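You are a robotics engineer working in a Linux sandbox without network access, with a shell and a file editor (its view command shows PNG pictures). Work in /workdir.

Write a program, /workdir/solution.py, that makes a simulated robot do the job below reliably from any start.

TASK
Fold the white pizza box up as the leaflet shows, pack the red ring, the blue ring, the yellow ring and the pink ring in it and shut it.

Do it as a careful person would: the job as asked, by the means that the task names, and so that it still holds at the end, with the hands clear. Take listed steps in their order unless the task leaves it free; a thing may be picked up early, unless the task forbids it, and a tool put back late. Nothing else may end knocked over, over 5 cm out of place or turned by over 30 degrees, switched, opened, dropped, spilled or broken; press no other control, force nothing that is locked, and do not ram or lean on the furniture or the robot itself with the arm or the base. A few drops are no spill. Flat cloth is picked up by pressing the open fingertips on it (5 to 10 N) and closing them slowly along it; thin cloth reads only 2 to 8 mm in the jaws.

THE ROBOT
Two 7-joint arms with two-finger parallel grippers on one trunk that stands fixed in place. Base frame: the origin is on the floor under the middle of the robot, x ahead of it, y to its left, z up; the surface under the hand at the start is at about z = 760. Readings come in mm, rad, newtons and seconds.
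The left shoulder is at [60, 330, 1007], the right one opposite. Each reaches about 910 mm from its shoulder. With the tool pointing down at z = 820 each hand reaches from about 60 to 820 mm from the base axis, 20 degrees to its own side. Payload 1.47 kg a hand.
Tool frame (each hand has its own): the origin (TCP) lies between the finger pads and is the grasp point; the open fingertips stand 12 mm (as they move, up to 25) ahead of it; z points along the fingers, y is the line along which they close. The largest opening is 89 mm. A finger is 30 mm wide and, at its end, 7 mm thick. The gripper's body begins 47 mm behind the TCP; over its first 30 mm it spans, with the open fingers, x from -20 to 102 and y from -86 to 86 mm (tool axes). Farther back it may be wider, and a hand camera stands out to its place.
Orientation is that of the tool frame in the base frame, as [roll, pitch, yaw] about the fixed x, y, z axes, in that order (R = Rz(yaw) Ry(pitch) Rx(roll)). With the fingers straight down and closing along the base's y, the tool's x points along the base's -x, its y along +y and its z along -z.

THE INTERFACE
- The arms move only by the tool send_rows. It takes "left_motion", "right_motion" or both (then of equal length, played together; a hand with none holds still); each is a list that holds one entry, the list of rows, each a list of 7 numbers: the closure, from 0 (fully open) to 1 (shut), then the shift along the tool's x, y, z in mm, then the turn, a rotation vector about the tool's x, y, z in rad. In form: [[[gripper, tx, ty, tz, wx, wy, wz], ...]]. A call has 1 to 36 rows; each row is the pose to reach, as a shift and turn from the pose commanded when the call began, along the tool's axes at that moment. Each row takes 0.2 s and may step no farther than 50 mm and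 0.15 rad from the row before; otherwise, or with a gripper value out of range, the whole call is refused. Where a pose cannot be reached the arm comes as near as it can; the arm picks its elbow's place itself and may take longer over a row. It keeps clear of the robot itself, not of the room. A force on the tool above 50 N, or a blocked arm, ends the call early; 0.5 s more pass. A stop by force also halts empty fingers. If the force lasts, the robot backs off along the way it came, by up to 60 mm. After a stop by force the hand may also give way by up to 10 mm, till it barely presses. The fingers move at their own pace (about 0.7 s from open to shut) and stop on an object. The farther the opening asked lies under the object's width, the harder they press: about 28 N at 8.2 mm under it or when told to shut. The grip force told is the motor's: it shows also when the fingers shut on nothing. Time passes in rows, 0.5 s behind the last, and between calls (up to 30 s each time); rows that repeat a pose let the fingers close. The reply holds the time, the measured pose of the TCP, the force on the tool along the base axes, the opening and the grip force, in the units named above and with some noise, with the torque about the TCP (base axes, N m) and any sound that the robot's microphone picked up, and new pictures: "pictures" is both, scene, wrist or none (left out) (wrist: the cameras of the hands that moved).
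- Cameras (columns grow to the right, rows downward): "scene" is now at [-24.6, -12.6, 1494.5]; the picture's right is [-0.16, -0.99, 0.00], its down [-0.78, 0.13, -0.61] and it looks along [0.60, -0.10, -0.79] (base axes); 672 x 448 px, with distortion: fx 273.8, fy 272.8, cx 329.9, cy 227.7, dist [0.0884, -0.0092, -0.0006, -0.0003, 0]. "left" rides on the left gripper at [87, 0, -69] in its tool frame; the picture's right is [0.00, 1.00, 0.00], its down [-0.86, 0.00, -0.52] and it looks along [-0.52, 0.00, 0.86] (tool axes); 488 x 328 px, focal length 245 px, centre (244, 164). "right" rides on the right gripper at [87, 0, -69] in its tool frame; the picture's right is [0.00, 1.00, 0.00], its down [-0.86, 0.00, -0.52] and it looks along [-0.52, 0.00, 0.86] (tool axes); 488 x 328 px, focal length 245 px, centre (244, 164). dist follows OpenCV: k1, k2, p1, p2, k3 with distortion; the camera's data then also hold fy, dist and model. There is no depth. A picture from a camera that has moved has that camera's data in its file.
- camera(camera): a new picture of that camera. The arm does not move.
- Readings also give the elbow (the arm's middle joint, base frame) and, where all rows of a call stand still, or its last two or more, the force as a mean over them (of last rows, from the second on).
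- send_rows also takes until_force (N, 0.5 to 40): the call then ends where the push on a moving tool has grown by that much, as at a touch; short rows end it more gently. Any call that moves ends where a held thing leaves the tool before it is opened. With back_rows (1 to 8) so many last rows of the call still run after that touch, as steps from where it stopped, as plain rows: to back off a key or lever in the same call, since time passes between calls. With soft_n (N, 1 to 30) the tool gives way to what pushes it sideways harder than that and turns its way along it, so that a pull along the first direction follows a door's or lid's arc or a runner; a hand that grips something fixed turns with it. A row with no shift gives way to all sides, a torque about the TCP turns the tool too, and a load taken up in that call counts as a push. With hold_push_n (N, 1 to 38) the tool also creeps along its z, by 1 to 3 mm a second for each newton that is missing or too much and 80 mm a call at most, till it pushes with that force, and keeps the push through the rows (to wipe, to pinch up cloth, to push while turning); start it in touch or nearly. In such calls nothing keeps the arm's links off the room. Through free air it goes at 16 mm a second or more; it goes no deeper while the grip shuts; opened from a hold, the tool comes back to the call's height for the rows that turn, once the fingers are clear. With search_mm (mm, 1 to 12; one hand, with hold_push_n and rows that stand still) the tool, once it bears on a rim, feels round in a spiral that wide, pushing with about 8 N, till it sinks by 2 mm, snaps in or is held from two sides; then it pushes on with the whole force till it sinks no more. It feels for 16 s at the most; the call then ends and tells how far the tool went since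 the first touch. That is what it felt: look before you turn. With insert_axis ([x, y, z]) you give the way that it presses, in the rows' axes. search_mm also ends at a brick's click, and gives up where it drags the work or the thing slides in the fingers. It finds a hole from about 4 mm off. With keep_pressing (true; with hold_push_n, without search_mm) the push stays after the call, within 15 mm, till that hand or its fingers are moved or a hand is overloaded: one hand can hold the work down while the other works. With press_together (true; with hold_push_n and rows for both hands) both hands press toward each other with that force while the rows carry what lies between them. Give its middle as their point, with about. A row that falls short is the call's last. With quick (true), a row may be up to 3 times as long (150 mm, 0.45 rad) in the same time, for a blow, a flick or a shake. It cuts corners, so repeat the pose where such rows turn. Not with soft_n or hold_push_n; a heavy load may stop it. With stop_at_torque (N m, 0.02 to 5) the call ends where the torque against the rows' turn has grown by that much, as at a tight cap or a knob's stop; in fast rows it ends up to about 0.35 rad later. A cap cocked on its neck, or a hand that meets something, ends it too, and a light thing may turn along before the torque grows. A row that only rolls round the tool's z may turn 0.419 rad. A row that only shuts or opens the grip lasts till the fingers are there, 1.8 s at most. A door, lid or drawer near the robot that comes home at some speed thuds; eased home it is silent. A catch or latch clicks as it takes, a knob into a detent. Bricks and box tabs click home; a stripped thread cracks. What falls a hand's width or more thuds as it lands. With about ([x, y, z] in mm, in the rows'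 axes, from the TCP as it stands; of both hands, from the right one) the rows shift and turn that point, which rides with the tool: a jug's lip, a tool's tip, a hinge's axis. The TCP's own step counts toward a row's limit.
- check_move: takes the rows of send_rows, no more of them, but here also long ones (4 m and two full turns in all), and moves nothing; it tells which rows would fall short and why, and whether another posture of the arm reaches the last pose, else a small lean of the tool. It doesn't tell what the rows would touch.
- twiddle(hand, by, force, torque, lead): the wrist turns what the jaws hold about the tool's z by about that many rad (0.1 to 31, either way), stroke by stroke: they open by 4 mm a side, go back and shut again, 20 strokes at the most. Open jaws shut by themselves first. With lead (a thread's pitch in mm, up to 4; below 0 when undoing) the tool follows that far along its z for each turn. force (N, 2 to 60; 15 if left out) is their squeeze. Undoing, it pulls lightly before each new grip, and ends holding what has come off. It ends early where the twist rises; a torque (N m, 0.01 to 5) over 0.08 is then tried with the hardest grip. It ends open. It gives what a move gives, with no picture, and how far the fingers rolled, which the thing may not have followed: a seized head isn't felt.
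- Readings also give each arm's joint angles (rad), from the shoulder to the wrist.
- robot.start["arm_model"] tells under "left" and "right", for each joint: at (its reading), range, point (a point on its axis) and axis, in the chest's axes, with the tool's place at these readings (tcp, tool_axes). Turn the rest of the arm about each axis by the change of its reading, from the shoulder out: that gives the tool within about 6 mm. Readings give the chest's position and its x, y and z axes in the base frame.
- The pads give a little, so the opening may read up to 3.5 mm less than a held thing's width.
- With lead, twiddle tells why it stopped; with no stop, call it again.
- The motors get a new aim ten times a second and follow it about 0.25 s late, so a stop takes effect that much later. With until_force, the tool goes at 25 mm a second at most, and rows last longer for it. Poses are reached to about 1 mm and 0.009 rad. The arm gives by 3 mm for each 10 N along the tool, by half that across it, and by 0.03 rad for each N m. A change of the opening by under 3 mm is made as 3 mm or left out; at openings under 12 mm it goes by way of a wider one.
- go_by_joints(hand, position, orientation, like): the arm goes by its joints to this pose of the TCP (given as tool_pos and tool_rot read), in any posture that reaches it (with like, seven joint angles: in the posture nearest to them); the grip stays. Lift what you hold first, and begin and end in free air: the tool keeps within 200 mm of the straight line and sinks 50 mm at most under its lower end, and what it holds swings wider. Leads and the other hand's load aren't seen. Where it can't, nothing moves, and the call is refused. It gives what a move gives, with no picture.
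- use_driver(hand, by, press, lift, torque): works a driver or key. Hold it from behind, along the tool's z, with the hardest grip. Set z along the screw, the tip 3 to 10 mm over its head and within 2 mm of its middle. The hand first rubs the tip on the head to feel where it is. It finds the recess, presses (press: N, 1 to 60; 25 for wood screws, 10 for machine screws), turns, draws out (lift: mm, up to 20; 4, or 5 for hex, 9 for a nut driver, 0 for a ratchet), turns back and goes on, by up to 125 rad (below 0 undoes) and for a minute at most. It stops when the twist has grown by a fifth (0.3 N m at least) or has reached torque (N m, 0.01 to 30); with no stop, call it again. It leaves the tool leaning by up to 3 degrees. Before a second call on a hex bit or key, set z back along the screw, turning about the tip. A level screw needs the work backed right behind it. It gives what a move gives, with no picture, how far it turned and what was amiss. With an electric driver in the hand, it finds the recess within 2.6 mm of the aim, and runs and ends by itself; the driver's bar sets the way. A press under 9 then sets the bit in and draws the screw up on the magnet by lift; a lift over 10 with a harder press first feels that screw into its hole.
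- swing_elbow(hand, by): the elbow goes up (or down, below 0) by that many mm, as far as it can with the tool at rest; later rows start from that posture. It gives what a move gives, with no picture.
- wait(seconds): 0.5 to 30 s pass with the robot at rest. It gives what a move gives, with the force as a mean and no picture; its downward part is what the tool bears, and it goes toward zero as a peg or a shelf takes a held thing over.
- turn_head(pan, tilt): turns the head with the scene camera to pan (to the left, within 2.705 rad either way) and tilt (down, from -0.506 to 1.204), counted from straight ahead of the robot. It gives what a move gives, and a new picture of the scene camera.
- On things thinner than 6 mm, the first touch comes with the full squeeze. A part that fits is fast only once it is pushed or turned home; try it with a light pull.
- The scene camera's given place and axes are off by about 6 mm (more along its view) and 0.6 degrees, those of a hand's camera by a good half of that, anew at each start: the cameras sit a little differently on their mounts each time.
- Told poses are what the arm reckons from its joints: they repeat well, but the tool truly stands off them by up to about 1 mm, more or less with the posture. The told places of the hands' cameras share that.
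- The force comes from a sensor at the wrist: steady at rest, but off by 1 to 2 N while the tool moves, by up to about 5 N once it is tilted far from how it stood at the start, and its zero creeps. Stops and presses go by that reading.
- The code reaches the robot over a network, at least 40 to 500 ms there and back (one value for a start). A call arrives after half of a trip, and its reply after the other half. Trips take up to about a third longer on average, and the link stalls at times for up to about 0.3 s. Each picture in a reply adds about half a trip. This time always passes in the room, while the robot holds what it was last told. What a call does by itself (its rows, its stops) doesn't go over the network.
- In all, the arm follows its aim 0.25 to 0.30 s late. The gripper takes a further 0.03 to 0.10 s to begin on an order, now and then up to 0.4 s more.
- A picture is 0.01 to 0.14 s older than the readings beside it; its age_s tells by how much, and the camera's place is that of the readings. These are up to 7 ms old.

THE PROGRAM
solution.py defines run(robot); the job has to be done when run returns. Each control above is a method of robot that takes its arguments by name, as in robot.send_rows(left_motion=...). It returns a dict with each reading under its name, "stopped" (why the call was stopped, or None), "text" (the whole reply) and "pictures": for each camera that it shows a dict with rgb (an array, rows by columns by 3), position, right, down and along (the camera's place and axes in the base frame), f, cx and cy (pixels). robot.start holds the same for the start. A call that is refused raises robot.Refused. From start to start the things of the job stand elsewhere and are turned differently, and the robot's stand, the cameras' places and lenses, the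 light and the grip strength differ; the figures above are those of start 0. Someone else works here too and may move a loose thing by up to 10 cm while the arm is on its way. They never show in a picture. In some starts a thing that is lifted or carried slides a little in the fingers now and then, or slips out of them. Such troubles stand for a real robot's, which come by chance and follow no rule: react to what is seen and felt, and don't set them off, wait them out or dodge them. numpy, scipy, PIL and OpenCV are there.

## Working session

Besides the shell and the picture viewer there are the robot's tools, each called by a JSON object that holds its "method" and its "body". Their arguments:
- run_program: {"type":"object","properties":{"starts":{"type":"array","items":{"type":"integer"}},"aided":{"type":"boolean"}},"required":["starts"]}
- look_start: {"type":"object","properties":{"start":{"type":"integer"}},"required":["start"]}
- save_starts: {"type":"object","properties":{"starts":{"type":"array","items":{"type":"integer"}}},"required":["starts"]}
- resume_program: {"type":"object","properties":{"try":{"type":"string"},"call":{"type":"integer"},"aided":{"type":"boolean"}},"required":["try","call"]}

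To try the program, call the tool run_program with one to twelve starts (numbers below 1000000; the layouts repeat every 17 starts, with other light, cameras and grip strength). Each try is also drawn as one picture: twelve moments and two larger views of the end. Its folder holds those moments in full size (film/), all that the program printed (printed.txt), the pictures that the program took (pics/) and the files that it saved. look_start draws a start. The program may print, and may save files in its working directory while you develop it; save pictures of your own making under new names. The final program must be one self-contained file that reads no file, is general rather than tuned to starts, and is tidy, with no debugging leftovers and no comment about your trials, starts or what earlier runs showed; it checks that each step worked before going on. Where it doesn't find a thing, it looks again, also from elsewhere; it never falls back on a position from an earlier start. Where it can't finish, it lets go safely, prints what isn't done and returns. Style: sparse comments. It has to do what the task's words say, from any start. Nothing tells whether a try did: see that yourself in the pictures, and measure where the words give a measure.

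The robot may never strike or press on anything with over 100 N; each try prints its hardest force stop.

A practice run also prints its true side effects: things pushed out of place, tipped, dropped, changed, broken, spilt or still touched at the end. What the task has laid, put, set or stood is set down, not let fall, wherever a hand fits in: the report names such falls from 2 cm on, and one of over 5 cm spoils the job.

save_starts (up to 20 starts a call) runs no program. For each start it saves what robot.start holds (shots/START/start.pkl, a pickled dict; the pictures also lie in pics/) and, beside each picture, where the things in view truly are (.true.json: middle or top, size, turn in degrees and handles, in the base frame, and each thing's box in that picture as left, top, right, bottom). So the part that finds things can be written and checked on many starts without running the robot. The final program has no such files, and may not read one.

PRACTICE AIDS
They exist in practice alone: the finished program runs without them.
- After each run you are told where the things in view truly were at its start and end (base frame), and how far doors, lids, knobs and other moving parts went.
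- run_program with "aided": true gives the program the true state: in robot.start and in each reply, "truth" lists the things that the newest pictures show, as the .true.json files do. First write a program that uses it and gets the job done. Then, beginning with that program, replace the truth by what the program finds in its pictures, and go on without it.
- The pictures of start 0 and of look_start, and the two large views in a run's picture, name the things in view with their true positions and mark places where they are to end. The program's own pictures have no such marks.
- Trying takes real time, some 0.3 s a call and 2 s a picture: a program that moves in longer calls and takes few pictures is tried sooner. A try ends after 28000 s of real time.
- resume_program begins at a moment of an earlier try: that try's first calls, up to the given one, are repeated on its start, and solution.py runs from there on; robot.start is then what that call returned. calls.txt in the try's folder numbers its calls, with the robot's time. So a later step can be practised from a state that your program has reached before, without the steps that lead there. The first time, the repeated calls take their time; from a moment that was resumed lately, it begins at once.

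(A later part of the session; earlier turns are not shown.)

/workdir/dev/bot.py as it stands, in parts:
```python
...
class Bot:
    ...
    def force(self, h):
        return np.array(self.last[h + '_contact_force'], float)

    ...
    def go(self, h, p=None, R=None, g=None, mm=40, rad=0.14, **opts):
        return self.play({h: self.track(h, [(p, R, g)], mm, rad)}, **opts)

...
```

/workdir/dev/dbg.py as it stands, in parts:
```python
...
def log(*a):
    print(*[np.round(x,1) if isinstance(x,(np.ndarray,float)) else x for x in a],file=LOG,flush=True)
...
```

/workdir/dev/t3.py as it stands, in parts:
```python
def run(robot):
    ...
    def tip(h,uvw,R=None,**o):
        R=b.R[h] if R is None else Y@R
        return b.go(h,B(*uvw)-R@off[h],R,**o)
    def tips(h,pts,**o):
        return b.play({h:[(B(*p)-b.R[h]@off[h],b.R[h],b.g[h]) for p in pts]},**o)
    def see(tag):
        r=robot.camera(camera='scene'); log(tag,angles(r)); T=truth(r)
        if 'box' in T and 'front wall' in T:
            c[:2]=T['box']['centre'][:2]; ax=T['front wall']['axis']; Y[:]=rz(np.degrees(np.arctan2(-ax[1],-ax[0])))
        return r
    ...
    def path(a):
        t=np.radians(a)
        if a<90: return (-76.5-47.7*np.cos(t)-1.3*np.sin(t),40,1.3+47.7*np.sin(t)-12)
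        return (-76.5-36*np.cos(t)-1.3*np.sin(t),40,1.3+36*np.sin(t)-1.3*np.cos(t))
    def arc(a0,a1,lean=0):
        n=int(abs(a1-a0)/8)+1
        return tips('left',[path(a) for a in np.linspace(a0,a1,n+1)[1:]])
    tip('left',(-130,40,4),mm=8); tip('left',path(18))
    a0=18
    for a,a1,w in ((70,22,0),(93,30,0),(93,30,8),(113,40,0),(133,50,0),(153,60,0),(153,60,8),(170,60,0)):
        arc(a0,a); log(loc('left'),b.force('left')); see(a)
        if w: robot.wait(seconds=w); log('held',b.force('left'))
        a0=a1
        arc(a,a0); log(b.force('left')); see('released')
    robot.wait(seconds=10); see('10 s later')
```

```bash
cd /workdir; d=$(ls -d runs/* | tail -1); tail -n +3 $d/log.txt | cut -c1-360
```

```text
[ 30.1 -39.5   2.9] [ 3.8  1.1 29. ] []
table [-130.6   40.3    0.3] [ 0.  -0.1 -0.2]
in [-123.    39.5   -0.5] [-8.7 -0.3  3.9]
up [-119.8   40.5   14.9] [-8.9  1.2 -1.5]
up [-104.4   40.5   36.5] [-8.   2.3  3.2]
lift left side=51 | box [496.0, 101.0, 761.0] yaw -4.0 tilt 0
released left side=23 | box [496.0, 101.0, 761.0] yaw -4.0 tilt 0
[-96.7  39.7  34.5] [-5.7  0.3  3. ]
70 left side=64 | box [496.0, 101.0, 761.0] yaw -4.0 tilt 0
[ 0.  -0.1  0. ]
released left side=31 | box [496.0, 101.0, 761.0] yaw -4.0 tilt 0
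[-78.3  39.6  37.5] [-3.9 -0.2  0.9]
93 left side=87 | box [496.0, 101.0, 761.0] yaw -4.0 tilt 0
[ 0.1 -0.2  0. ]
released left side=44 | box [496.0, 101.0, 761.0] yaw -4.0 tilt 0
[-78.   39.6  37.1] [-3.9  0.1  0.7]
93 left side=88 | box [496.0, 101.0, 761.0] yaw -4.0 tilt 0
held [-3.9  0.1  0.7]
[ 0.1 -0.3  0.2]
released left side=51 | box [496.0, 101.0, 761.0] yaw -4.0 tilt 0
[-64.7  39.5  35.6] [-3.2 -0.4  2.1]
113 left side=108 | box [496.0, 101.0, 761.0] yaw -4.0 tilt 0
[ 0.   0.  -0.1]
released left side=57 | box [496.0, 101.0, 761.0] yaw -4.0 tilt 0
[-53.1  39.6  29.7] [-2.  -0.7  3.2]
133 left side=128 | box [496.0, 101.0, 761.0] yaw -4.0 tilt 0
[ 0.1 -0.1 -0.1]
released left side=67 | box [496.0, 101.0, 761.0] yaw -4.0 tilt 0
[-46.5  39.4  23.6] [-7.2  0.6 10.4]
153 left side=142 left back ear=-14 left front ear=-14 | box [496.0, 101.0, 761.0] yaw -4.0 tilt 0
[ 0.2 -0.2  0. ]
released left side=76 left back ear=-3 left front ear=-3 | box [496.0, 101.0, 761.0] yaw -4.0 tilt 0
[-46.4  40.1  23. ] [-5.9  1.6  9.9]
153 left side=142 left back ear=-16 left front ear=-16 | box [496.0, 101.0, 761.0] yaw -4.0 tilt 0
held [-5.9  1.6  9.9]
[ 0.2 -0.1  0.1]
released left side=86 left back ear=-9 left front ear=-9 | box [496.0, 101.0, 761.0] yaw -4.0 tilt 0
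[-42.2  39.5  17. ] [-7.6  1.7 16.2]
170 left side=157 left back ear=-62 left front ear=-62 | box [496.0, 101.0, 761.0] yaw -4.0 tilt 0
[ 0.  -0.3  0.2]
released left side=90 left back ear=-32 left front ear=-32 | box [496.0, 101.0, 761.0] yaw -4.0 tilt 0
10 s later left side=90 left back ear=-32 left front ear=-32 | box [496.0, 101.0, 761.0] yaw -4.0 tilt 0
```

```bash
cd /workdir
grep -n "" runs/013_start2/calls.txt | sed -n 8,20p | cut -c1-60
python3 - <<'EOF'
s=open('dev/t3.py').read()
i=s.index("    for a,a1,w in (");
s=s[:i]+'''    for a,a1,w in ((105,35,0),(105,35,0),(105,35,0),(105,40,5),(105,40,15),(105,40,30)):
        n=int(abs(a-a0)/8)+1
        if w:
            arc(a0,a); robot.wait(seconds=w); log('held',w,b.force('left')); see('at'); arc(a,a1)
        else:
            tips('left',[path(x) for x in list(np.linspace(a0,a,n+1)[1:])+[a,a]+list(np.linspace(a,a1,n+1)[1:])])
        a0=a1; see('released')
    for k in range(2):
        robot.wait(seconds=15); see('15 s later')
    tip('left',(-120,40,70)); tip('left',(-60,40,70)); off['left']=np.array([0,6*np.sign(off['left'][1]),24.8]); b.go('left',g=1)
    for a in (40,20,3):
        tip('left',(-80,40,55)); t=np.radians(np.linspace(80,a,8))
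        tips('left',[(-76.5-35*np.cos(x)+1.3*np.sin(x),40,1.3+35*np.sin(x)+1.3*np.cos(x)) for x in t]); log(b.force('left')); see('reverse')
        tips('left',[(-76.5-35*np.cos(x)+1.3*np.sin(x),40,1.3+35*np.sin(x)+1.3*np.cos(x)) for x in t[::-1]]); see('released')
    robot.wait(seconds=15); see('15 s later')
'''
open('dev/t3.py','w').write(s)
EOF
cat dev/base.py dev/bot.py dev/kin.py dev/dbg.py dev/t3.py > solution.py
```

```text
8:8 22.1 s send_rows
9:9 24.1 s send_rows
10:10 27.4 s send_rows
11:11 30.3 s send_rows
12:12 30.6 s camera
13:13 32.6 s send_rows
14:14 33.0 s camera
15:15 34.6 s send_rows
16:16 35.6 s send_rows
17:17 37.8 s send_rows
18:18 38.1 s camera
19:19 40.5 s send_rows
20:20 40.9 s camera
```

{"method": "run_program", "body": {"starts": [2], "aided": true}}

```text
start 2: the program ran to its end; ended at 198 s after 61 calls; force stops 0; side effects: ring box is still touched; picture: runs/014_start2/film.png
truly, at the start (base frame, mm): white pizza box middle [496.0, 101.0, 761.0], turned -4.0 degrees; red ring middle [596.0, -242.0, 780.0], turned 81.0 degrees; white pizza box inside top [496.0, 103.0, 763.0], turned -4.0 degrees; blue ring middle [610.0, -159.0, 780.0], turned 81.0 degrees; yellow ring middle [512.0, -229.0, 780.0], turned 81.0 degrees; pink ring middle [526.0, -145.0, 780.0], turned 81.0 degrees; white pizza box left side middle [395.0, 108.0, 761.0], turned to 0.0 degrees (shut 90.0, open 0.0); white pizza box left front ear middle [389.0, 5.0, 761.0], turned to -0.0 degrees (shut 90.0, open 0.0); white pizza box left back ear middle [402.0, 208.0, 761.0], turned to 0.0 degrees (shut 90.0, open 0.0); white pizza box front wall middle [489.0, 1.0, 761.0], turned to -0.0 degrees (shut 90.0, open 0.0); white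 pizza box back wall middle [502.0, 202.0, 761.0], turned to -0.0 degrees (shut 90.0, open 0.0); white pizza box wall top middle [487.0, -27.0, 761.0], turned to -0.0 degrees (shut 90.0, open 0.0); white pizza box inner wall middle [485.0, -54.0, 761.0], turned to -0.0 degrees (shut 90.0, open 0.0); white pizza box left lid wing middle [419.0, 306.0, 761.0], turned to 0.0 degrees (shut 90.0, open 0.0); white pizza box right side middle [596.0, 95.0, 761.0], turned to 0.0 degrees (shut 90.0, open 0.0); white pizza box lid middle [508.0, 297.0, 761.0], turned to -0.0 degrees (shut 90.0, open 0.0)
truly, at the end (base frame, mm): white pizza box middle [496.0, 101.0, 761.0], turned -4.0 degrees; red ring middle [596.0, -242.0, 780.0], turned 81.0 degrees; white pizza box inside top [496.0, 103.0, 763.0], turned -4.0 degrees; blue ring middle [610.0, -159.0, 780.0], turned 81.0 degrees; yellow ring middle [512.0, -229.0, 780.0], turned 81.0 degrees; pink ring middle [526.0, -145.0, 780.0], turned 81.0 degrees; white pizza box front wall middle [488.0, 1.0, 762.0], turned to 0.1 degrees (shut 90.0, open 0.0); white pizza box left side middle [397.0, 109.0, 771.0], turned to 22.9 degrees (shut 90.0, open 0.0); white pizza box left back ear middle [405.0, 209.0, 771.0], turned to -0.0 degrees (shut 90.0, open 0.0); white pizza box wall top middle [486.0, -27.0, 762.0], turned to -0.0 degrees (shut 90.0, open 0.0); white pizza box right side middle [596.0, 94.0, 762.0], turned to 0.1 degrees (shut 90.0, open 0.0); white pizza box right front ear middle [588.0, -8.0, 762.0], turned to 0.0 degrees (shut 90.0, open 0.0); white pizza box inner wall middle [484.0, -53.0, 762.0], turned to -0.0 degrees (shut 90.0, open 0.0); white pizza box back wall middle [503.0, 202.0, 761.0], turned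 to 0.0 degrees (shut 90.0, open 0.0); white pizza box left front ear middle [390.0, 7.0, 771.0], turned to 0.0 degrees (shut 90.0, open 0.0); white pizza box right back ear middle [604.0, 194.0, 762.0], turned to 0.0 degrees (shut 90.0, open 0.0)
truly, parts that move: white pizza box left side turns from 90 (shut) to 0 (open) degrees: 0 at the start, 0 to 102.4 on the way, 22.9 at the end; white pizza box left front ear turns from 90 (shut) to 0 (open) degrees: -0 at the start, -0 to -0 on the way, 0 at the end; white pizza box left back ear turns from 90 (shut) to 0 (open) degrees: 0 at the start, 0 to 0 on the way, -0 at the end; white pizza box front wall turns from 90 (shut) to 0 (open) degrees: -0 at the start, -0 to 0.1 on the way, 0.1 at the end; white pizza box back wall turns from 90 (shut) to 0 (open) degrees: -0 at the start, -0 to -0 on the way, 0 at the end; white pizza box wall top turns from 90 (shut) to 0 (open) degrees: -0 at the start, -0 to -0 on the way, -0 at the end; white pizza box inner wall turns from 90 (shut) to 0 (open) degrees: -0 at the start, -0 to -0 on the way, -0 at the end; white pizza box left lid wing turns from 90 (shut) to 0 (open) degrees: 0 at the start, 0 to 0 on the way, -0 at the end
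```

```bash
cd /workdir; d=$(ls -d runs/* | tail -1); tail -n +3 $d/log.txt | cut -d'|' -f1
```

```text
[ 29.6 -39.3   3.2] [ 3.5  1.4 29.1] []
table [-131.2   40.2    0.2] [0.1 0.  0.2]
in [-122.9   39.7   -0.5] [-10.2   0.2   4.5]
up [-119.6   40.4   15.1] [-10.2   0.6  -1. ]
up [-104.1   40.5   37. ] [-8.7  2.1  4.7]
lift left side=51 
released left side=23 
released left side=49 
released left side=51 
released left side=52 
held 5 [-3.4 -0.4  1.2]
at left side=102 
released left side=59 
held 15 [-3.  -0.6  0.8]
at left side=102 
released left side=60 
held 30 [-2.8 -0.6  0.8]
at left side=102 
released left side=60 
15 s later left side=60 
15 s later left side=60 
[ 0.4 -0.2  1. ]
reverse left side=41 
released left side=47 
[ 1.4 -0.8  1.6]
reverse left side=22 
released left side=41 
[ 1.1 -0.3  2. ]
reverse left side=4 
released left side=23 
15 s later left side=23 
```

```bash
cd /workdir; ls; ls dev runs; cat dev/base.py dev/bot.py
```

```text
dev
pics
runs
shots
solution.py
start0
dev:
base.py
bot.py
dbg.py
kin.py
m0.png
m1.png
m2.png
t1.py
t2.py
t3.py
util.py
v.png

runs:
002_start0
003_start0
004_start2
005_start2
006_start2
007_start2
008_start2
009_start2
010_start2
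011_start2
012_start2
013_start2
014_start2
import numpy as np
import cv2
from scipy.spatial.transform import Rotation as Rot, Slerp

def unit(v):
    v = np.asarray(v, float)
    return v / np.linalg.norm(v)

def frame(z, x):
    z = unit(z); x = np.asarray(x, float); x = unit(x - z * (x @ z))
    return np.column_stack([x, np.cross(z, x), z])

def project(pic, P):
    P = np.atleast_2d(np.asarray(P, float)) - np.array(pic['position'])
    A = np.array([pic['right'], pic['down'], pic['along']])
    q = P @ A.T
    x, y = q[:, 0] / q[:, 2], q[:, 1] / q[:, 2]
    if pic.get('dist') is not None:
        k1, k2, p1, p2, k3 = pic['dist']
        r2 = x * x + y * y
        s = 1 + k1 * r2 + k2 * r2 ** 2 + k3 * r2 ** 3
        x, y = x * s + 2 * p1 * x * y + p2 * (r2 + 2 * x * x), y * s + p1 * (r2 + 2 * y * y) + 2 * p2 * x * y
    return np.column_stack([pic['cx'] + pic['f'] * x, pic['cy'] + pic.get('fy', pic['f']) * y])

def rays(pic, uv):
    uv = np.atleast_2d(np.asarray(uv, float))
    K = np.array([[pic['f'], 0, pic['cx']], [0, pic.get('fy', pic['f']), pic['cy']], [0, 0, 1]])
    n = cv2.undistortPoints(uv[:, None], K, np.array(pic.get('dist', np.zeros(5)), float))[:, 0]
    return np.column_stack([n, np.ones(len(n))]) @ np.array([pic['right'], pic['down'], pic['along']])

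def on_plane(pic, uv, z):
    d = rays(pic, uv); o = np.array(pic['position'])
    return o + d * ((z - o[2]) / d[:, 2])[:, None]

DOWN = frame([0, 0, -1], [-1, 0, 0])
HANDS = ('left', 'right')

class Bot:
    def __init__(self, robot):
        self.robot = robot
        self.last = robot.start
        self.p, self.R, self.g = {}, {}, {}
        for h in HANDS:
            self.sync(h)
            self.g[h] = float(np.clip(1 - self.last[h + '_opening'] / 88.7, 0, 1))

    def pos(self, h):
        return np.array(self.last[h + '_tool_pos'], float)

    def rot(self, h):
        return Rot.from_euler('xyz', self.last[h + '_tool_rot']).as_matrix()

    def force(self, h):
        return np.array(self.last[h + '_contact_force'], float)

    def sync(self, h):
        self.p[h], self.R[h] = self.pos(h), self.rot(h)

    def rows(self, h, poses):
        p0, R0 = self.p[h], self.R[h]
        return [[float(g), *map(float, R0.T @ (p - p0)), *map(float, Rot.from_matrix(R0.T @ R).as_rotvec())] for p, R, g in poses]

    def play(self, tracks, **opts):
        n = max(len(t) for t in tracks.values())
        tracks = {h: t + [t[-1]] * (n - len(t)) for h, t in tracks.items()}
        pictures = opts.pop('pictures', None)
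        i = 0
        while i < n:
            m = min(36, n - i)
            for h, t in tracks.items():
                turn = [np.linalg.norm(Rot.from_matrix(self.R[h].T @ R).as_rotvec()) for _, R, _ in t[i:i + m]]
                m = min(m, next((k for k, a in enumerate(turn) if a > 2.8), m))
            args = {h + '_motion': [self.rows(h, t[i:i + m])] for h, t in tracks.items()}
            if pictures and i + m == n:
                args['pictures'] = pictures
            self.last = self.robot.send_rows(**args, **opts)
            for h, t in tracks.items():
                self.p[h], self.R[h], self.g[h] = t[i + m - 1]
            if self.last['stopped']:
                for h in tracks:
                    self.sync(h)
                break
            i += m
        return self.last

    def track(self, h, points, mm=40, rad=0.14):
        p0, R0, g0 = self.p[h], self.R[h], self.g[h]
        out = []
        for p, R, g in points:
            p = p0 if p is None else np.asarray(p, float)
            R = R0 if R is None else R
            g = g0 if g is None else g
            w = Rot.from_matrix(R0.T @ R).as_rotvec()
            n = max(1, int(np.ceil(max(np.linalg.norm(p - p0) / mm, np.linalg.norm(w) / rad))))
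            out += [(p0 + (p - p0) * k / n, R0 @ Rot.from_rotvec(w * k / n).as_matrix(), g) for k in range(1, n + 1)]
            p0, R0, g0 = p, R, g
        return out

    def go(self, h, p=None, R=None, g=None, mm=40, rad=0.14, **opts):
        return self.play({h: self.track(h, [(p, R, g)], mm, rad)}, **opts)

    def look(self, cam):
        return self.robot.camera(camera=cam)['pictures'][cam]

CAM_AT = np.array([87., 0, -69])
CAM_AXES = np.array([[0, 1, 0], [-0.856, 0, -0.517], [-0.517, 0, 0.856]])

def camera_pose(at, along, down):
    along = unit(along); down = unit(np.asarray(down, float) - along * (np.asarray(down, float) @ along))
    A = np.array([np.cross(down, along), down, along])
    R = A.T @ CAM_AXES
    R = Rot.from_matrix(R).as_matrix()
    return np.asarray(at, float) - R @ CAM_AT, R
```

```bash
cd /workdir; cat dev/kin.py dev/dbg.py dev/t3.py dev/util.py
```

```text
J_POINT = np.array([[0, 0, 0], [0, 0, 0], [0, 0, 293], [52.5, 0, 293], [-25, 0, 635.5], [-25, 0, 635.5], [-101, 0, 732.5]], float)
J_TCP = np.array([-101, 0, 882.3])
J_TOOL = np.diag([-1., -1, 1])
J_LO = np.array([-3.054, -2.024, -3.054, -0.052, -3.054, -1.658, -3.054])
J_HI = np.array([3.054, 2.059, 3.054, 3.159, 3.054, 3.106, 3.054])
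SIDE = {'left': 1., 'right': -1.}

def fk(h, q):
    s = SIDE[h]
    R, t = np.eye(3), np.array([60, 330 * s, 1007.])
    pts, axes = [], []
    for i in range(7):
        c, n = np.cos(q[i]), np.sin(q[i])
        if i % 2:
            Ri, a = np.array([[c, 0, n], [0, 1, 0], [-n, 0, c]]), R[:, 1]
        else:
            Ri, a = np.array([[c, s * n, 0], [-s * n, c, 0], [0, 0, 1]]), -s * R[:, 2]
        pts.append(R @ J_POINT[i] + t); axes.append(a)
        t = t + R @ (J_POINT[i] - Ri @ J_POINT[i]); R = R @ Ri
    return R @ J_TCP + t, R @ J_TOOL, np.array(pts), np.array(axes)

def ik(h, p, R, q0, iters=60):
    q = np.array(q0, float)
    for _ in range(iters):
        pc, Rc, pts, axes = fk(h, q)
        e = np.r_[(p - pc) / 300, Rot.from_matrix(R @ Rc.T).as_rotvec()]
        if np.abs(e).max() < 1e-4:
            return q
        J = np.vstack([np.cross(axes, pc - pts).T / 300, axes.T])
        dq = J.T @ np.linalg.solve(J @ J.T + 1e-3 * np.eye(6), e)
        q = np.clip(q + dq * min(1, 0.5 / np.abs(dq).max()), J_LO, J_HI)
    return None

def posture_cost(h, q):
    _, _, pts, axes = fk(h, q)
    margin = np.minimum(q - J_LO, J_HI - q)
    bulge = pts[3] + SIDE[h] * axes[3] * 70
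    out = max(SIDE[h] * bulge[1], SIDE[h] * pts[3][1])
    c = np.sum(np.maximum(0, 0.6 - margin) ** 2) * 10 + 0.3 * q[2] ** 2 + 0.1 * q[4] ** 2
    c += (max(0, out - 350) / 30) ** 2 * (h == 'right') + (max(0, 1100 - pts[3][2]) / 50) ** 2
    return c

def posture(h, p, R):
    best = []
    rel = p - [60, 330 * SIDE[h], 0]
    az = -SIDE[h] * np.arctan2(rel[1], rel[0])
    for sw in (-0.8, -0.4, 0, 0.4, 0.8):
        for q7 in (-2., 0, 2.):
            q = ik(h, p, R, [az - sw, 0.4, sw, 1.5, 0, 1.2, q7], 30)
            if q is not None:
                best.append((posture_cost(h, q), q))
    return min(best, key=lambda b: b[0])[1] if best else None

LOG=open('log.txt','w')
np.set_printoptions(suppress=True,linewidth=200)
def log(*a):
    print(*[np.round(x,1) if isinstance(x,(np.ndarray,float)) else x for x in a],file=LOG,flush=True)
def rx(a): return Rot.from_rotvec([np.radians(a),0,0]).as_matrix()
def ry(a): return Rot.from_rotvec([0,np.radians(a),0]).as_matrix()
def rz(a): return Rot.from_rotvec([0,0,np.radians(a)]).as_matrix()
def notes(r):
    return [l for l in r['text'].split('\n') if not any(l.startswith(k) for k in ('t:','left_','right_','chest','head','left joints','right joints','stops so'))]
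def truth(r):
    T={t['name'].replace('white pizza box','').strip() or 'box':t for t in r.get('truth',[])}
    return T
def angles(r):
    T=truth(r)
    s=' '.join(f"{n}={t['now']:.0f}" for n,t in T.items() if 'now' in t and abs(t['now'])>0.5)
    if 'box' in T: s+=f" | box {T['box']['centre']} yaw {T['box']['yaw']} tilt {T['box']['tilt']}"
    return s
def jump(b,h,p,R):
    q=posture(h,np.asarray(p,float),R)
    b.last=b.robot.go_by_joints(hand=h,position=[float(x) for x in p],orientation=[float(x) for x in Rot.from_matrix(R).as_euler('xyz')],like=[float(x) for x in q])
    b.p[h],b.R[h]=np.asarray(p,float),R
    log('jump',h,np.round(q,2).tolist(),b.last[h+'_joint angles'],b.pos(h)-p,notes(b.last))
def tool(phi,lean=0,to=0):
    """camera azimuth phi; hand leaning by lean degrees toward azimuth to"""
    R=rz(phi-180)@DOWN
    ax=np.array([-np.sin(np.radians(to)),np.cos(np.radians(to)),0])
    return Rot.from_rotvec(ax*np.radians(lean)).as_matrix()@R

def record(b):
    import json
    f=open('rec.jsonl','w'); play=b.play
    def p2(tracks,**o):
        r=play(tracks,**o)
        if not r['stopped'] and not o.get('hold_push_n'):
            for h in tracks:
                f.write(json.dumps(dict(h=h,q=list(r[h+'_joint angles']),F=list(r[h+'_contact_force']),M=list(r[h+'_moment']),p=list(r[h+'_tool_pos']),rot=list(r[h+'_tool_rot']),cp=list(map(float,b.p[h])),cR=b.R[h].tolist()))+'\n'); f.flush()
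        return r
    b.play=p2

def run(robot):
    b = Bot(robot); record(b)
    T=truth(robot.start)
    c=np.array(T['box']['centre']);c[2]=760
    ax=T['front wall']['axis']; yaw=np.degrees(np.arctan2(-ax[1],-ax[0])); Y=rz(yaw)
    B=lambda u,v,w: c+Y@np.array([u,v,w],float)
    off={'left':np.array([0,0,24.8]),'right':np.array([0,0,24.8])}
    def loc(h): return Y.T@(b.pos(h)+b.rot(h)@off[h]-c)
    def tip(h,uvw,R=None,**o):
        R=b.R[h] if R is None else Y@R
        return b.go(h,B(*uvw)-R@off[h],R,**o)
    def tips(h,pts,**o):
        return b.play({h:[(B(*p)-b.R[h]@off[h],b.R[h],b.g[h]) for p in pts]},**o)
    def see(tag):
        r=robot.camera(camera='scene'); log(tag,angles(r)); T=truth(r)
        if 'box' in T and 'front wall' in T:
            c[:2]=T['box']['centre'][:2]; ax=T['front wall']['axis']; Y[:]=rz(np.degrees(np.arctan2(-ax[1],-ax[0])))
        return r
    b.play({'left':b.track('left',[(B(-140,120,200),None,0.2)]),'right':b.track('right',[(B(-30,-200,250),None,1)])})
    R=Y@tool(0,25,-90); jump(b,'right',B(30,-45,70),R)
    R=Y@tool(90,3.5,180); off['left']=np.array([0,-35.4,18.8])
    if (R@[0,1,0])[0]<0: off['left'][1]*=-1
    jump(b,'left',B(-135,40,40)-R@off['left'],R)
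    tip('right',(30,-40,9)); r=tip('right',(30,-40,-5),mm=2,until_force=3)
    h='right'
    r=b.play({h:[(b.p[h],b.R[h],1)]*6},hold_push_n=30,keep_pressing=True,insert_axis=[float(x) for x in b.R[h].T@unit([-0.45,-0.2,-1])])
    log(loc('right'),b.force('right'),notes(r))
    tip('left',(-130,40,4)); r=tip('left',(-130,40,-5),mm=1,until_force=2); log('table',loc('left'),b.force('left'))
    wt=loc('left')[2]
    def arcpt(a,d,dw=0):
        t=np.radians(a); return (-76.5-(47.7-d)*np.cos(t),40,wt+dw+47.7*np.sin(t)-d*np.sin(t)*0.3)
    for d in (6,7,8,5,9):
        tips('left',[(-128,40,wt-1)]+[arcpt(0,x,-1) for x in np.linspace(0,d,5)]); log('in',loc('left'),b.force('left'))
        tips('left',[arcpt(a,d+a/12) for a in np.arange(2,25,2)]); log('up',loc('left'),b.force('left'))
        if b.force('left')[0]<-3:
            tips('left',[arcpt(a,d+2) for a in np.arange(27,55,3)]); log('up',loc('left'),b.force('left')); see('lift')
            if b.force('left')[0]<-2: break
        tip('left',(-130,40,25)); see('fail'); tip('left',(-130,40,3))
    else: return
    tips('left',[arcpt(a,d) for a,d in ((48,4),(40,2),(32,0),(28,-5),(24,-8))]); see('released')
    def path(a):
        t=np.radians(a)
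        if a<90: return (-76.5-47.7*np.cos(t)-1.3*np.sin(t),40,1.3+47.7*np.sin(t)-12)
        return (-76.5-36*np.cos(t)-1.3*np.sin(t),40,1.3+36*np.sin(t)-1.3*np.cos(t))
    def arc(a0,a1,lean=0):
        n=int(abs(a1-a0)/8)+1
        return tips('left',[path(a) for a in np.linspace(a0,a1,n+1)[1:]])
    tip('left',(-130,40,4),mm=8); tip('left',path(18))
    a0=18
    for a,a1,w in ((105,35,0),(105,35,0),(105,35,0),(105,40,5),(105,40,15),(105,40,30)):
        n=int(abs(a-a0)/8)+1
        if w:
            arc(a0,a); robot.wait(seconds=w); log('held',w,b.force('left')); see('at'); arc(a,a1)
        else:
            tips('left',[path(x) for x in list(np.linspace(a0,a,n+1)[1:])+[a,a]+list(np.linspace(a,a1,n+1)[1:])])
        a0=a1; see('released')
    for k in range(2):
        robot.wait(seconds=15); see('15 s later')
    tip('left',(-120,40,70)); tip('left',(-60,40,70)); off['left']=np.array([0,6*np.sign(off['left'][1]),24.8]); b.go('left',g=1)
    for a in (40,20,3):
        tip('left',(-80,40,55)); t=np.radians(np.linspace(80,a,8))
        tips('left',[(-76.5-35*np.cos(x)+1.3*np.sin(x),40,1.3+35*np.sin(x)+1.3*np.cos(x)) for x in t]); log(b.force('left')); see('reverse')
        tips('left',[(-76.5-35*np.cos(x)+1.3*np.sin(x),40,1.3+35*np.sin(x)+1.3*np.cos(x)) for x in t[::-1]]); see('released')
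    robot.wait(seconds=15); see('15 s later')
import sys, json, pickle
sys.path.insert(0,'/workdir/dev')
from base import *
from PIL import Image
def load(path):
    path=path.replace('.png','')
    p=json.load(open(path+'.json'))
    p['rgb']=np.array(Image.open(path+'.png').convert('RGB'))
    for k in ('position','right','down','along'): p[k]=np.array(p[k],float)
    return p
def rectify(pic,c,yaw,z,ur,vr,s):
    us=np.arange(ur[0],ur[1],1/s); vs=np.arange(vr[0],vr[1],1/s)
    V,U=np.meshgrid(vs,us)
    ca,sa=np.cos(yaw),np.sin(yaw)
    P=np.column_stack([(c[0]+ca*U-sa*V).ravel(),(c[1]+sa*U+ca*V).ravel(),np.full(U.size,z)])
    uv=project(pic,P).astype(np.float32).reshape(*U.shape,2)
    return cv2.remap(pic['rgb'],uv[...,0],uv[...,1],cv2.INTER_CUBIC)
```

View /workdir/start0/pics/000_scene.png

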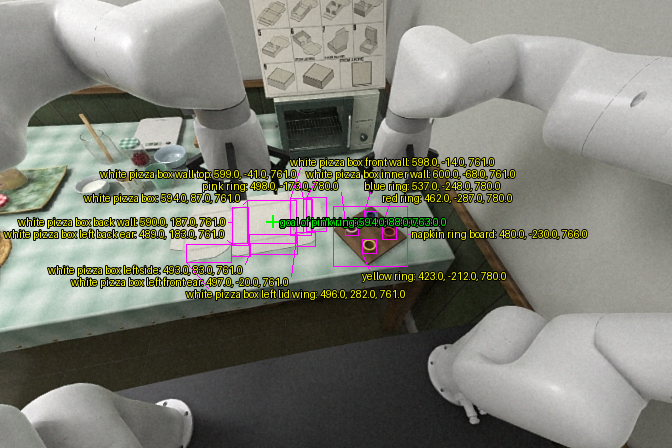

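View /workdir/start0/pics/000_left.png

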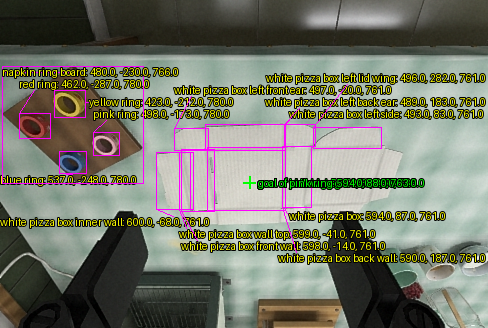

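```bash
cd /workdir; ls runs/002_start0/pics runs/003_start0/pics | head -60; cat shots/0/pics/000_left.true.json | head -c 5000
```

```text
runs/002_start0/pics:
000_left.json
000_left.png
000_right.json
000_right.png
000_scene.json
000_scene.png
001_right.json
001_right.png
002_right.json
002_right.png
003_right.json
003_right.png
005_right.json
005_right.png
006_right.json
006_right.png
010_left.json
010_left.png
010_scene.json
010_scene.png
011_left.json
011_left.png
011_scene.json
011_scene.png
012_left.json
012_left.png
012_scene.json
012_scene.png
013_left.json
013_left.png
013_scene.json
013_scene.png
014_left.json
014_left.png
014_scene.json
014_scene.png

runs/003_start0/pics:
000_left.json
000_left.png
000_right.json
000_right.png
000_scene.json
000_scene.png
003_right.json
003_right.png
005_left.json
005_left.png
005_scene.json
005_scene.png
006_right.json
006_right.png
008_right.json
008_right.png
010_right.json
010_right.png
{"time_s": 0.0, "things": [{"name": "white pizza box", "centre": [594.0, 87.0, 761.0], "size": [153.0, 153.0, 3.0], "yaw": 2.0, "tilt": 0, "foot_top_z": [760.0, 763.0], "box": [207, 147, 285, 210]}, {"name": "red ring", "centre": [462.0, -287.0, 780.0], "size": [40.0, 40.0, 16.0], "yaw": 28.0, "tilt": 0, "foot_top_z": [772.0, 788.0], "box": [19, 113, 50, 138]}, {"name": "white pizza box inside", "top": [594.0, 88.0, 763.0], "size": [126.0, 116.0], "yaw": 2.0}, {"name": "blue ring", "centre": [537.0, -248.0, 780.0], "size": [40.0, 40.0, 16.0], "yaw": 28.0, "tilt": 0, "foot_top_z": [772.0, 788.0], "box": [59, 151, 86, 173]}, {"name": "yellow ring", "centre": [423.0, -212.0, 780.0], "size": [40.0, 40.0, 16.0], "yaw": 28.0, "tilt": 0, "foot_top_z": [772.0, 788.0], "box": [54, 90, 85, 117]}, {"name": "pink ring", "centre": [498.0, -173.0, 780.0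], "size": [40.0, 40.0, 16.0], "yaw": 28.0, "tilt": 0, "foot_top_z": [772.0, 788.0], "box": [93, 132, 119, 155]}, {"name": "napkin ring board", "centre": [480.0, -230.0, 766.0], "size": [170.0, 170.0, 12.0], "yaw": 28.0, "tilt": 0, "foot_top_z": [760.0, 772.0], "box": [2, 66, 143, 183]}, {"name": "white pizza box left side", "centre": [493.0, 83.0, 761.0], "moves": "turns", "axis": [-0.04, 1.0, 0.0], "pivot": [517.0, 84.0, 761.0], "now": 0.0, "shut_open": [90.0, 0.0], "box": [205, 124, 285, 150]}, {"name": "white pizza box left front ear", "centre": [497.0, -20.0, 761.0], "handles": [[508.0, -42.0, 761.0]], "moves": "turns", "axis": [-1.0, -0.04, 0.0], "pivot": [495.0, 10.0, 761.0], "now": -0.0, "shut_open": [90.0, 0.0], "box": [174, 128, 208, 150]}, {"name": "white pizza box left back ear", "centre": [489.0, 183.0, 761.0], "handles": [[498.0, 204.0, 761.0]], "moves": "turns", "axis": [1.0, 0.04, 0.0], "pivot": [490.0, 156.0, 761.0], "now": 0.0, "shut_open": [90.0, 0.0], "box": [284, 124, 315, 146]}, {"name": "white pizza box inner wall", "centre": [600.0, -68.0, 761.0], "handles": [[600.0, -84.0, 761.0]], "moves": "turns", "axis": [-1.0, -0.04, 0.0], "pivot": [599.0, -45.0, 761.0], "now": -0.0, "shut_open": [90.0, 0.0], "box": [156, 152, 190, 209]}, {"name": "white pizza box wall top", "centre": [599.0, -41.0, 761.0], "moves": "turns", "axis": [-1.0, -0.04, 0.0], "pivot": [599.0, -38.0, 761.0], "now": -0.0, "shut_open": [90.0, 0.0], "box": [179, 152, 193, 209]}, {"name": "white pizza box front wall", "centre": [598.0, -14.0, 761.0], "moves": "turns", "axis": [-1.0, -0.04, 0.0], "pivot": [597.0, 10.0, 761.0], "now": -0.0, "shut_open": [90.0, 0.0], "box": [181, 149, 214, 211]}, {"name": "white pizza box back wall", "centre": [590.0, 187.0, 761.0], "moves": "turns", "axis":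 [1.0, 0.04, 0.0], "pivot": [591.0, 163.0, 761.0], "now": -0.0, "shut_open": [90.0, 0.0], "box": [282, 146, 311, 207]}, {"name": "white pizza box left lid wing", "centre": [496.0, 282.0, 761.0], "handles": [[481.0, 293.0, 761.0]], "moves": "turns", "axis": [-0.04, 1.0, 0.0], "pivot": [514.0, 280.0, 761.0], "now": 0.0, "shut_open": [90.0, 0.0], "box": [313, 127, 381, 148]}]}
```

```bash
cd /workdir; python3 -c "
from PIL import Image
import glob
fs=sorted(glob.glob('runs/002_start0/pics/00[1-6]_right.png'))
print(fs)
ims=[Image.open(f) for f in fs]
W=Image.new('RGB',(488*3,328*2))
for i,m in enumerate(ims): W.paste(m,((i%3)*488,(i//3)*328))
W.save('dev/v.png')
"
```

```text
['runs/002_start0/pics/001_right.png', 'runs/002_start0/pics/002_right.png', 'runs/002_start0/pics/003_right.png', 'runs/002_start0/pics/005_right.png', 'runs/002_start0/pics/006_right.png']
```

View /workdir/dev/v.png

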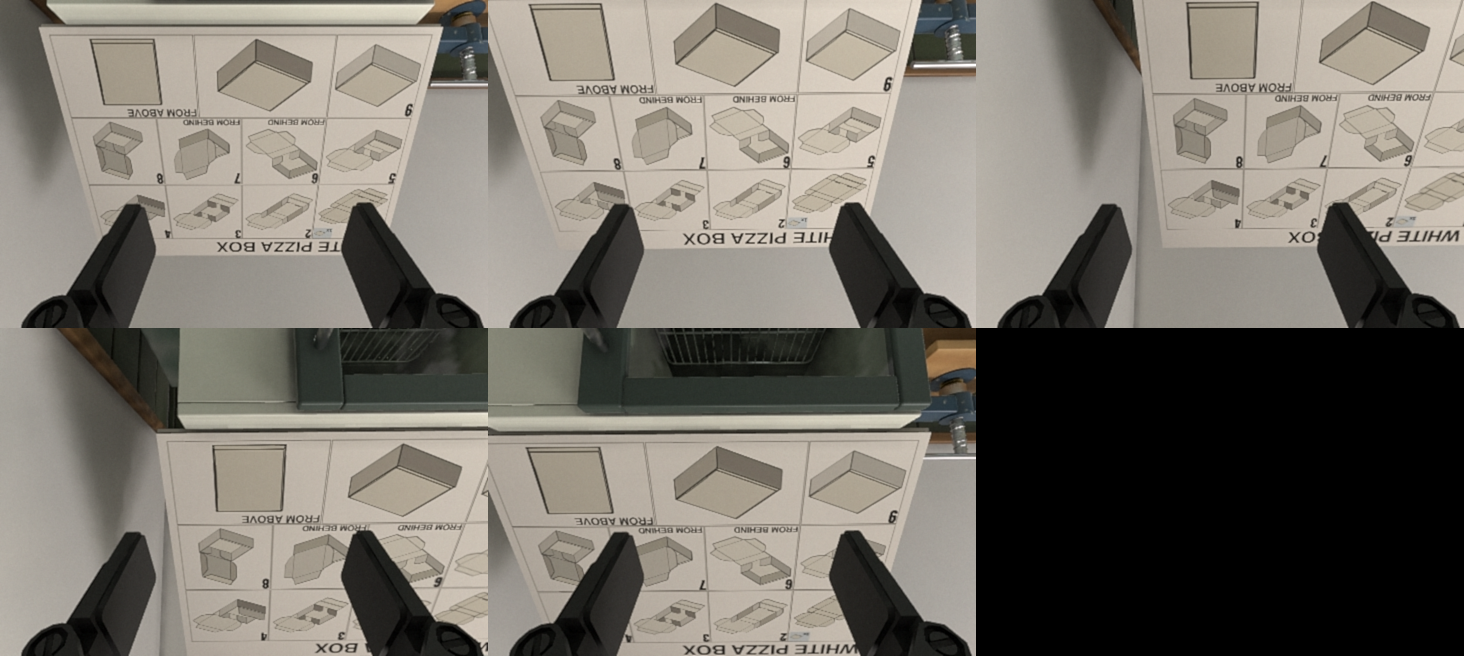

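```bash
cd /workdir; python3 -c "
from PIL import Image
m=Image.open('runs/002_start0/pics/005_right.png').rotate(180)
a=Image.open('runs/002_start0/pics/002_right.png').rotate(180).crop((30,60,488,328)).resize((1374,804),Image.LANCZOS)
a.save('dev/v.png')
"
```

```text
(no output)
```

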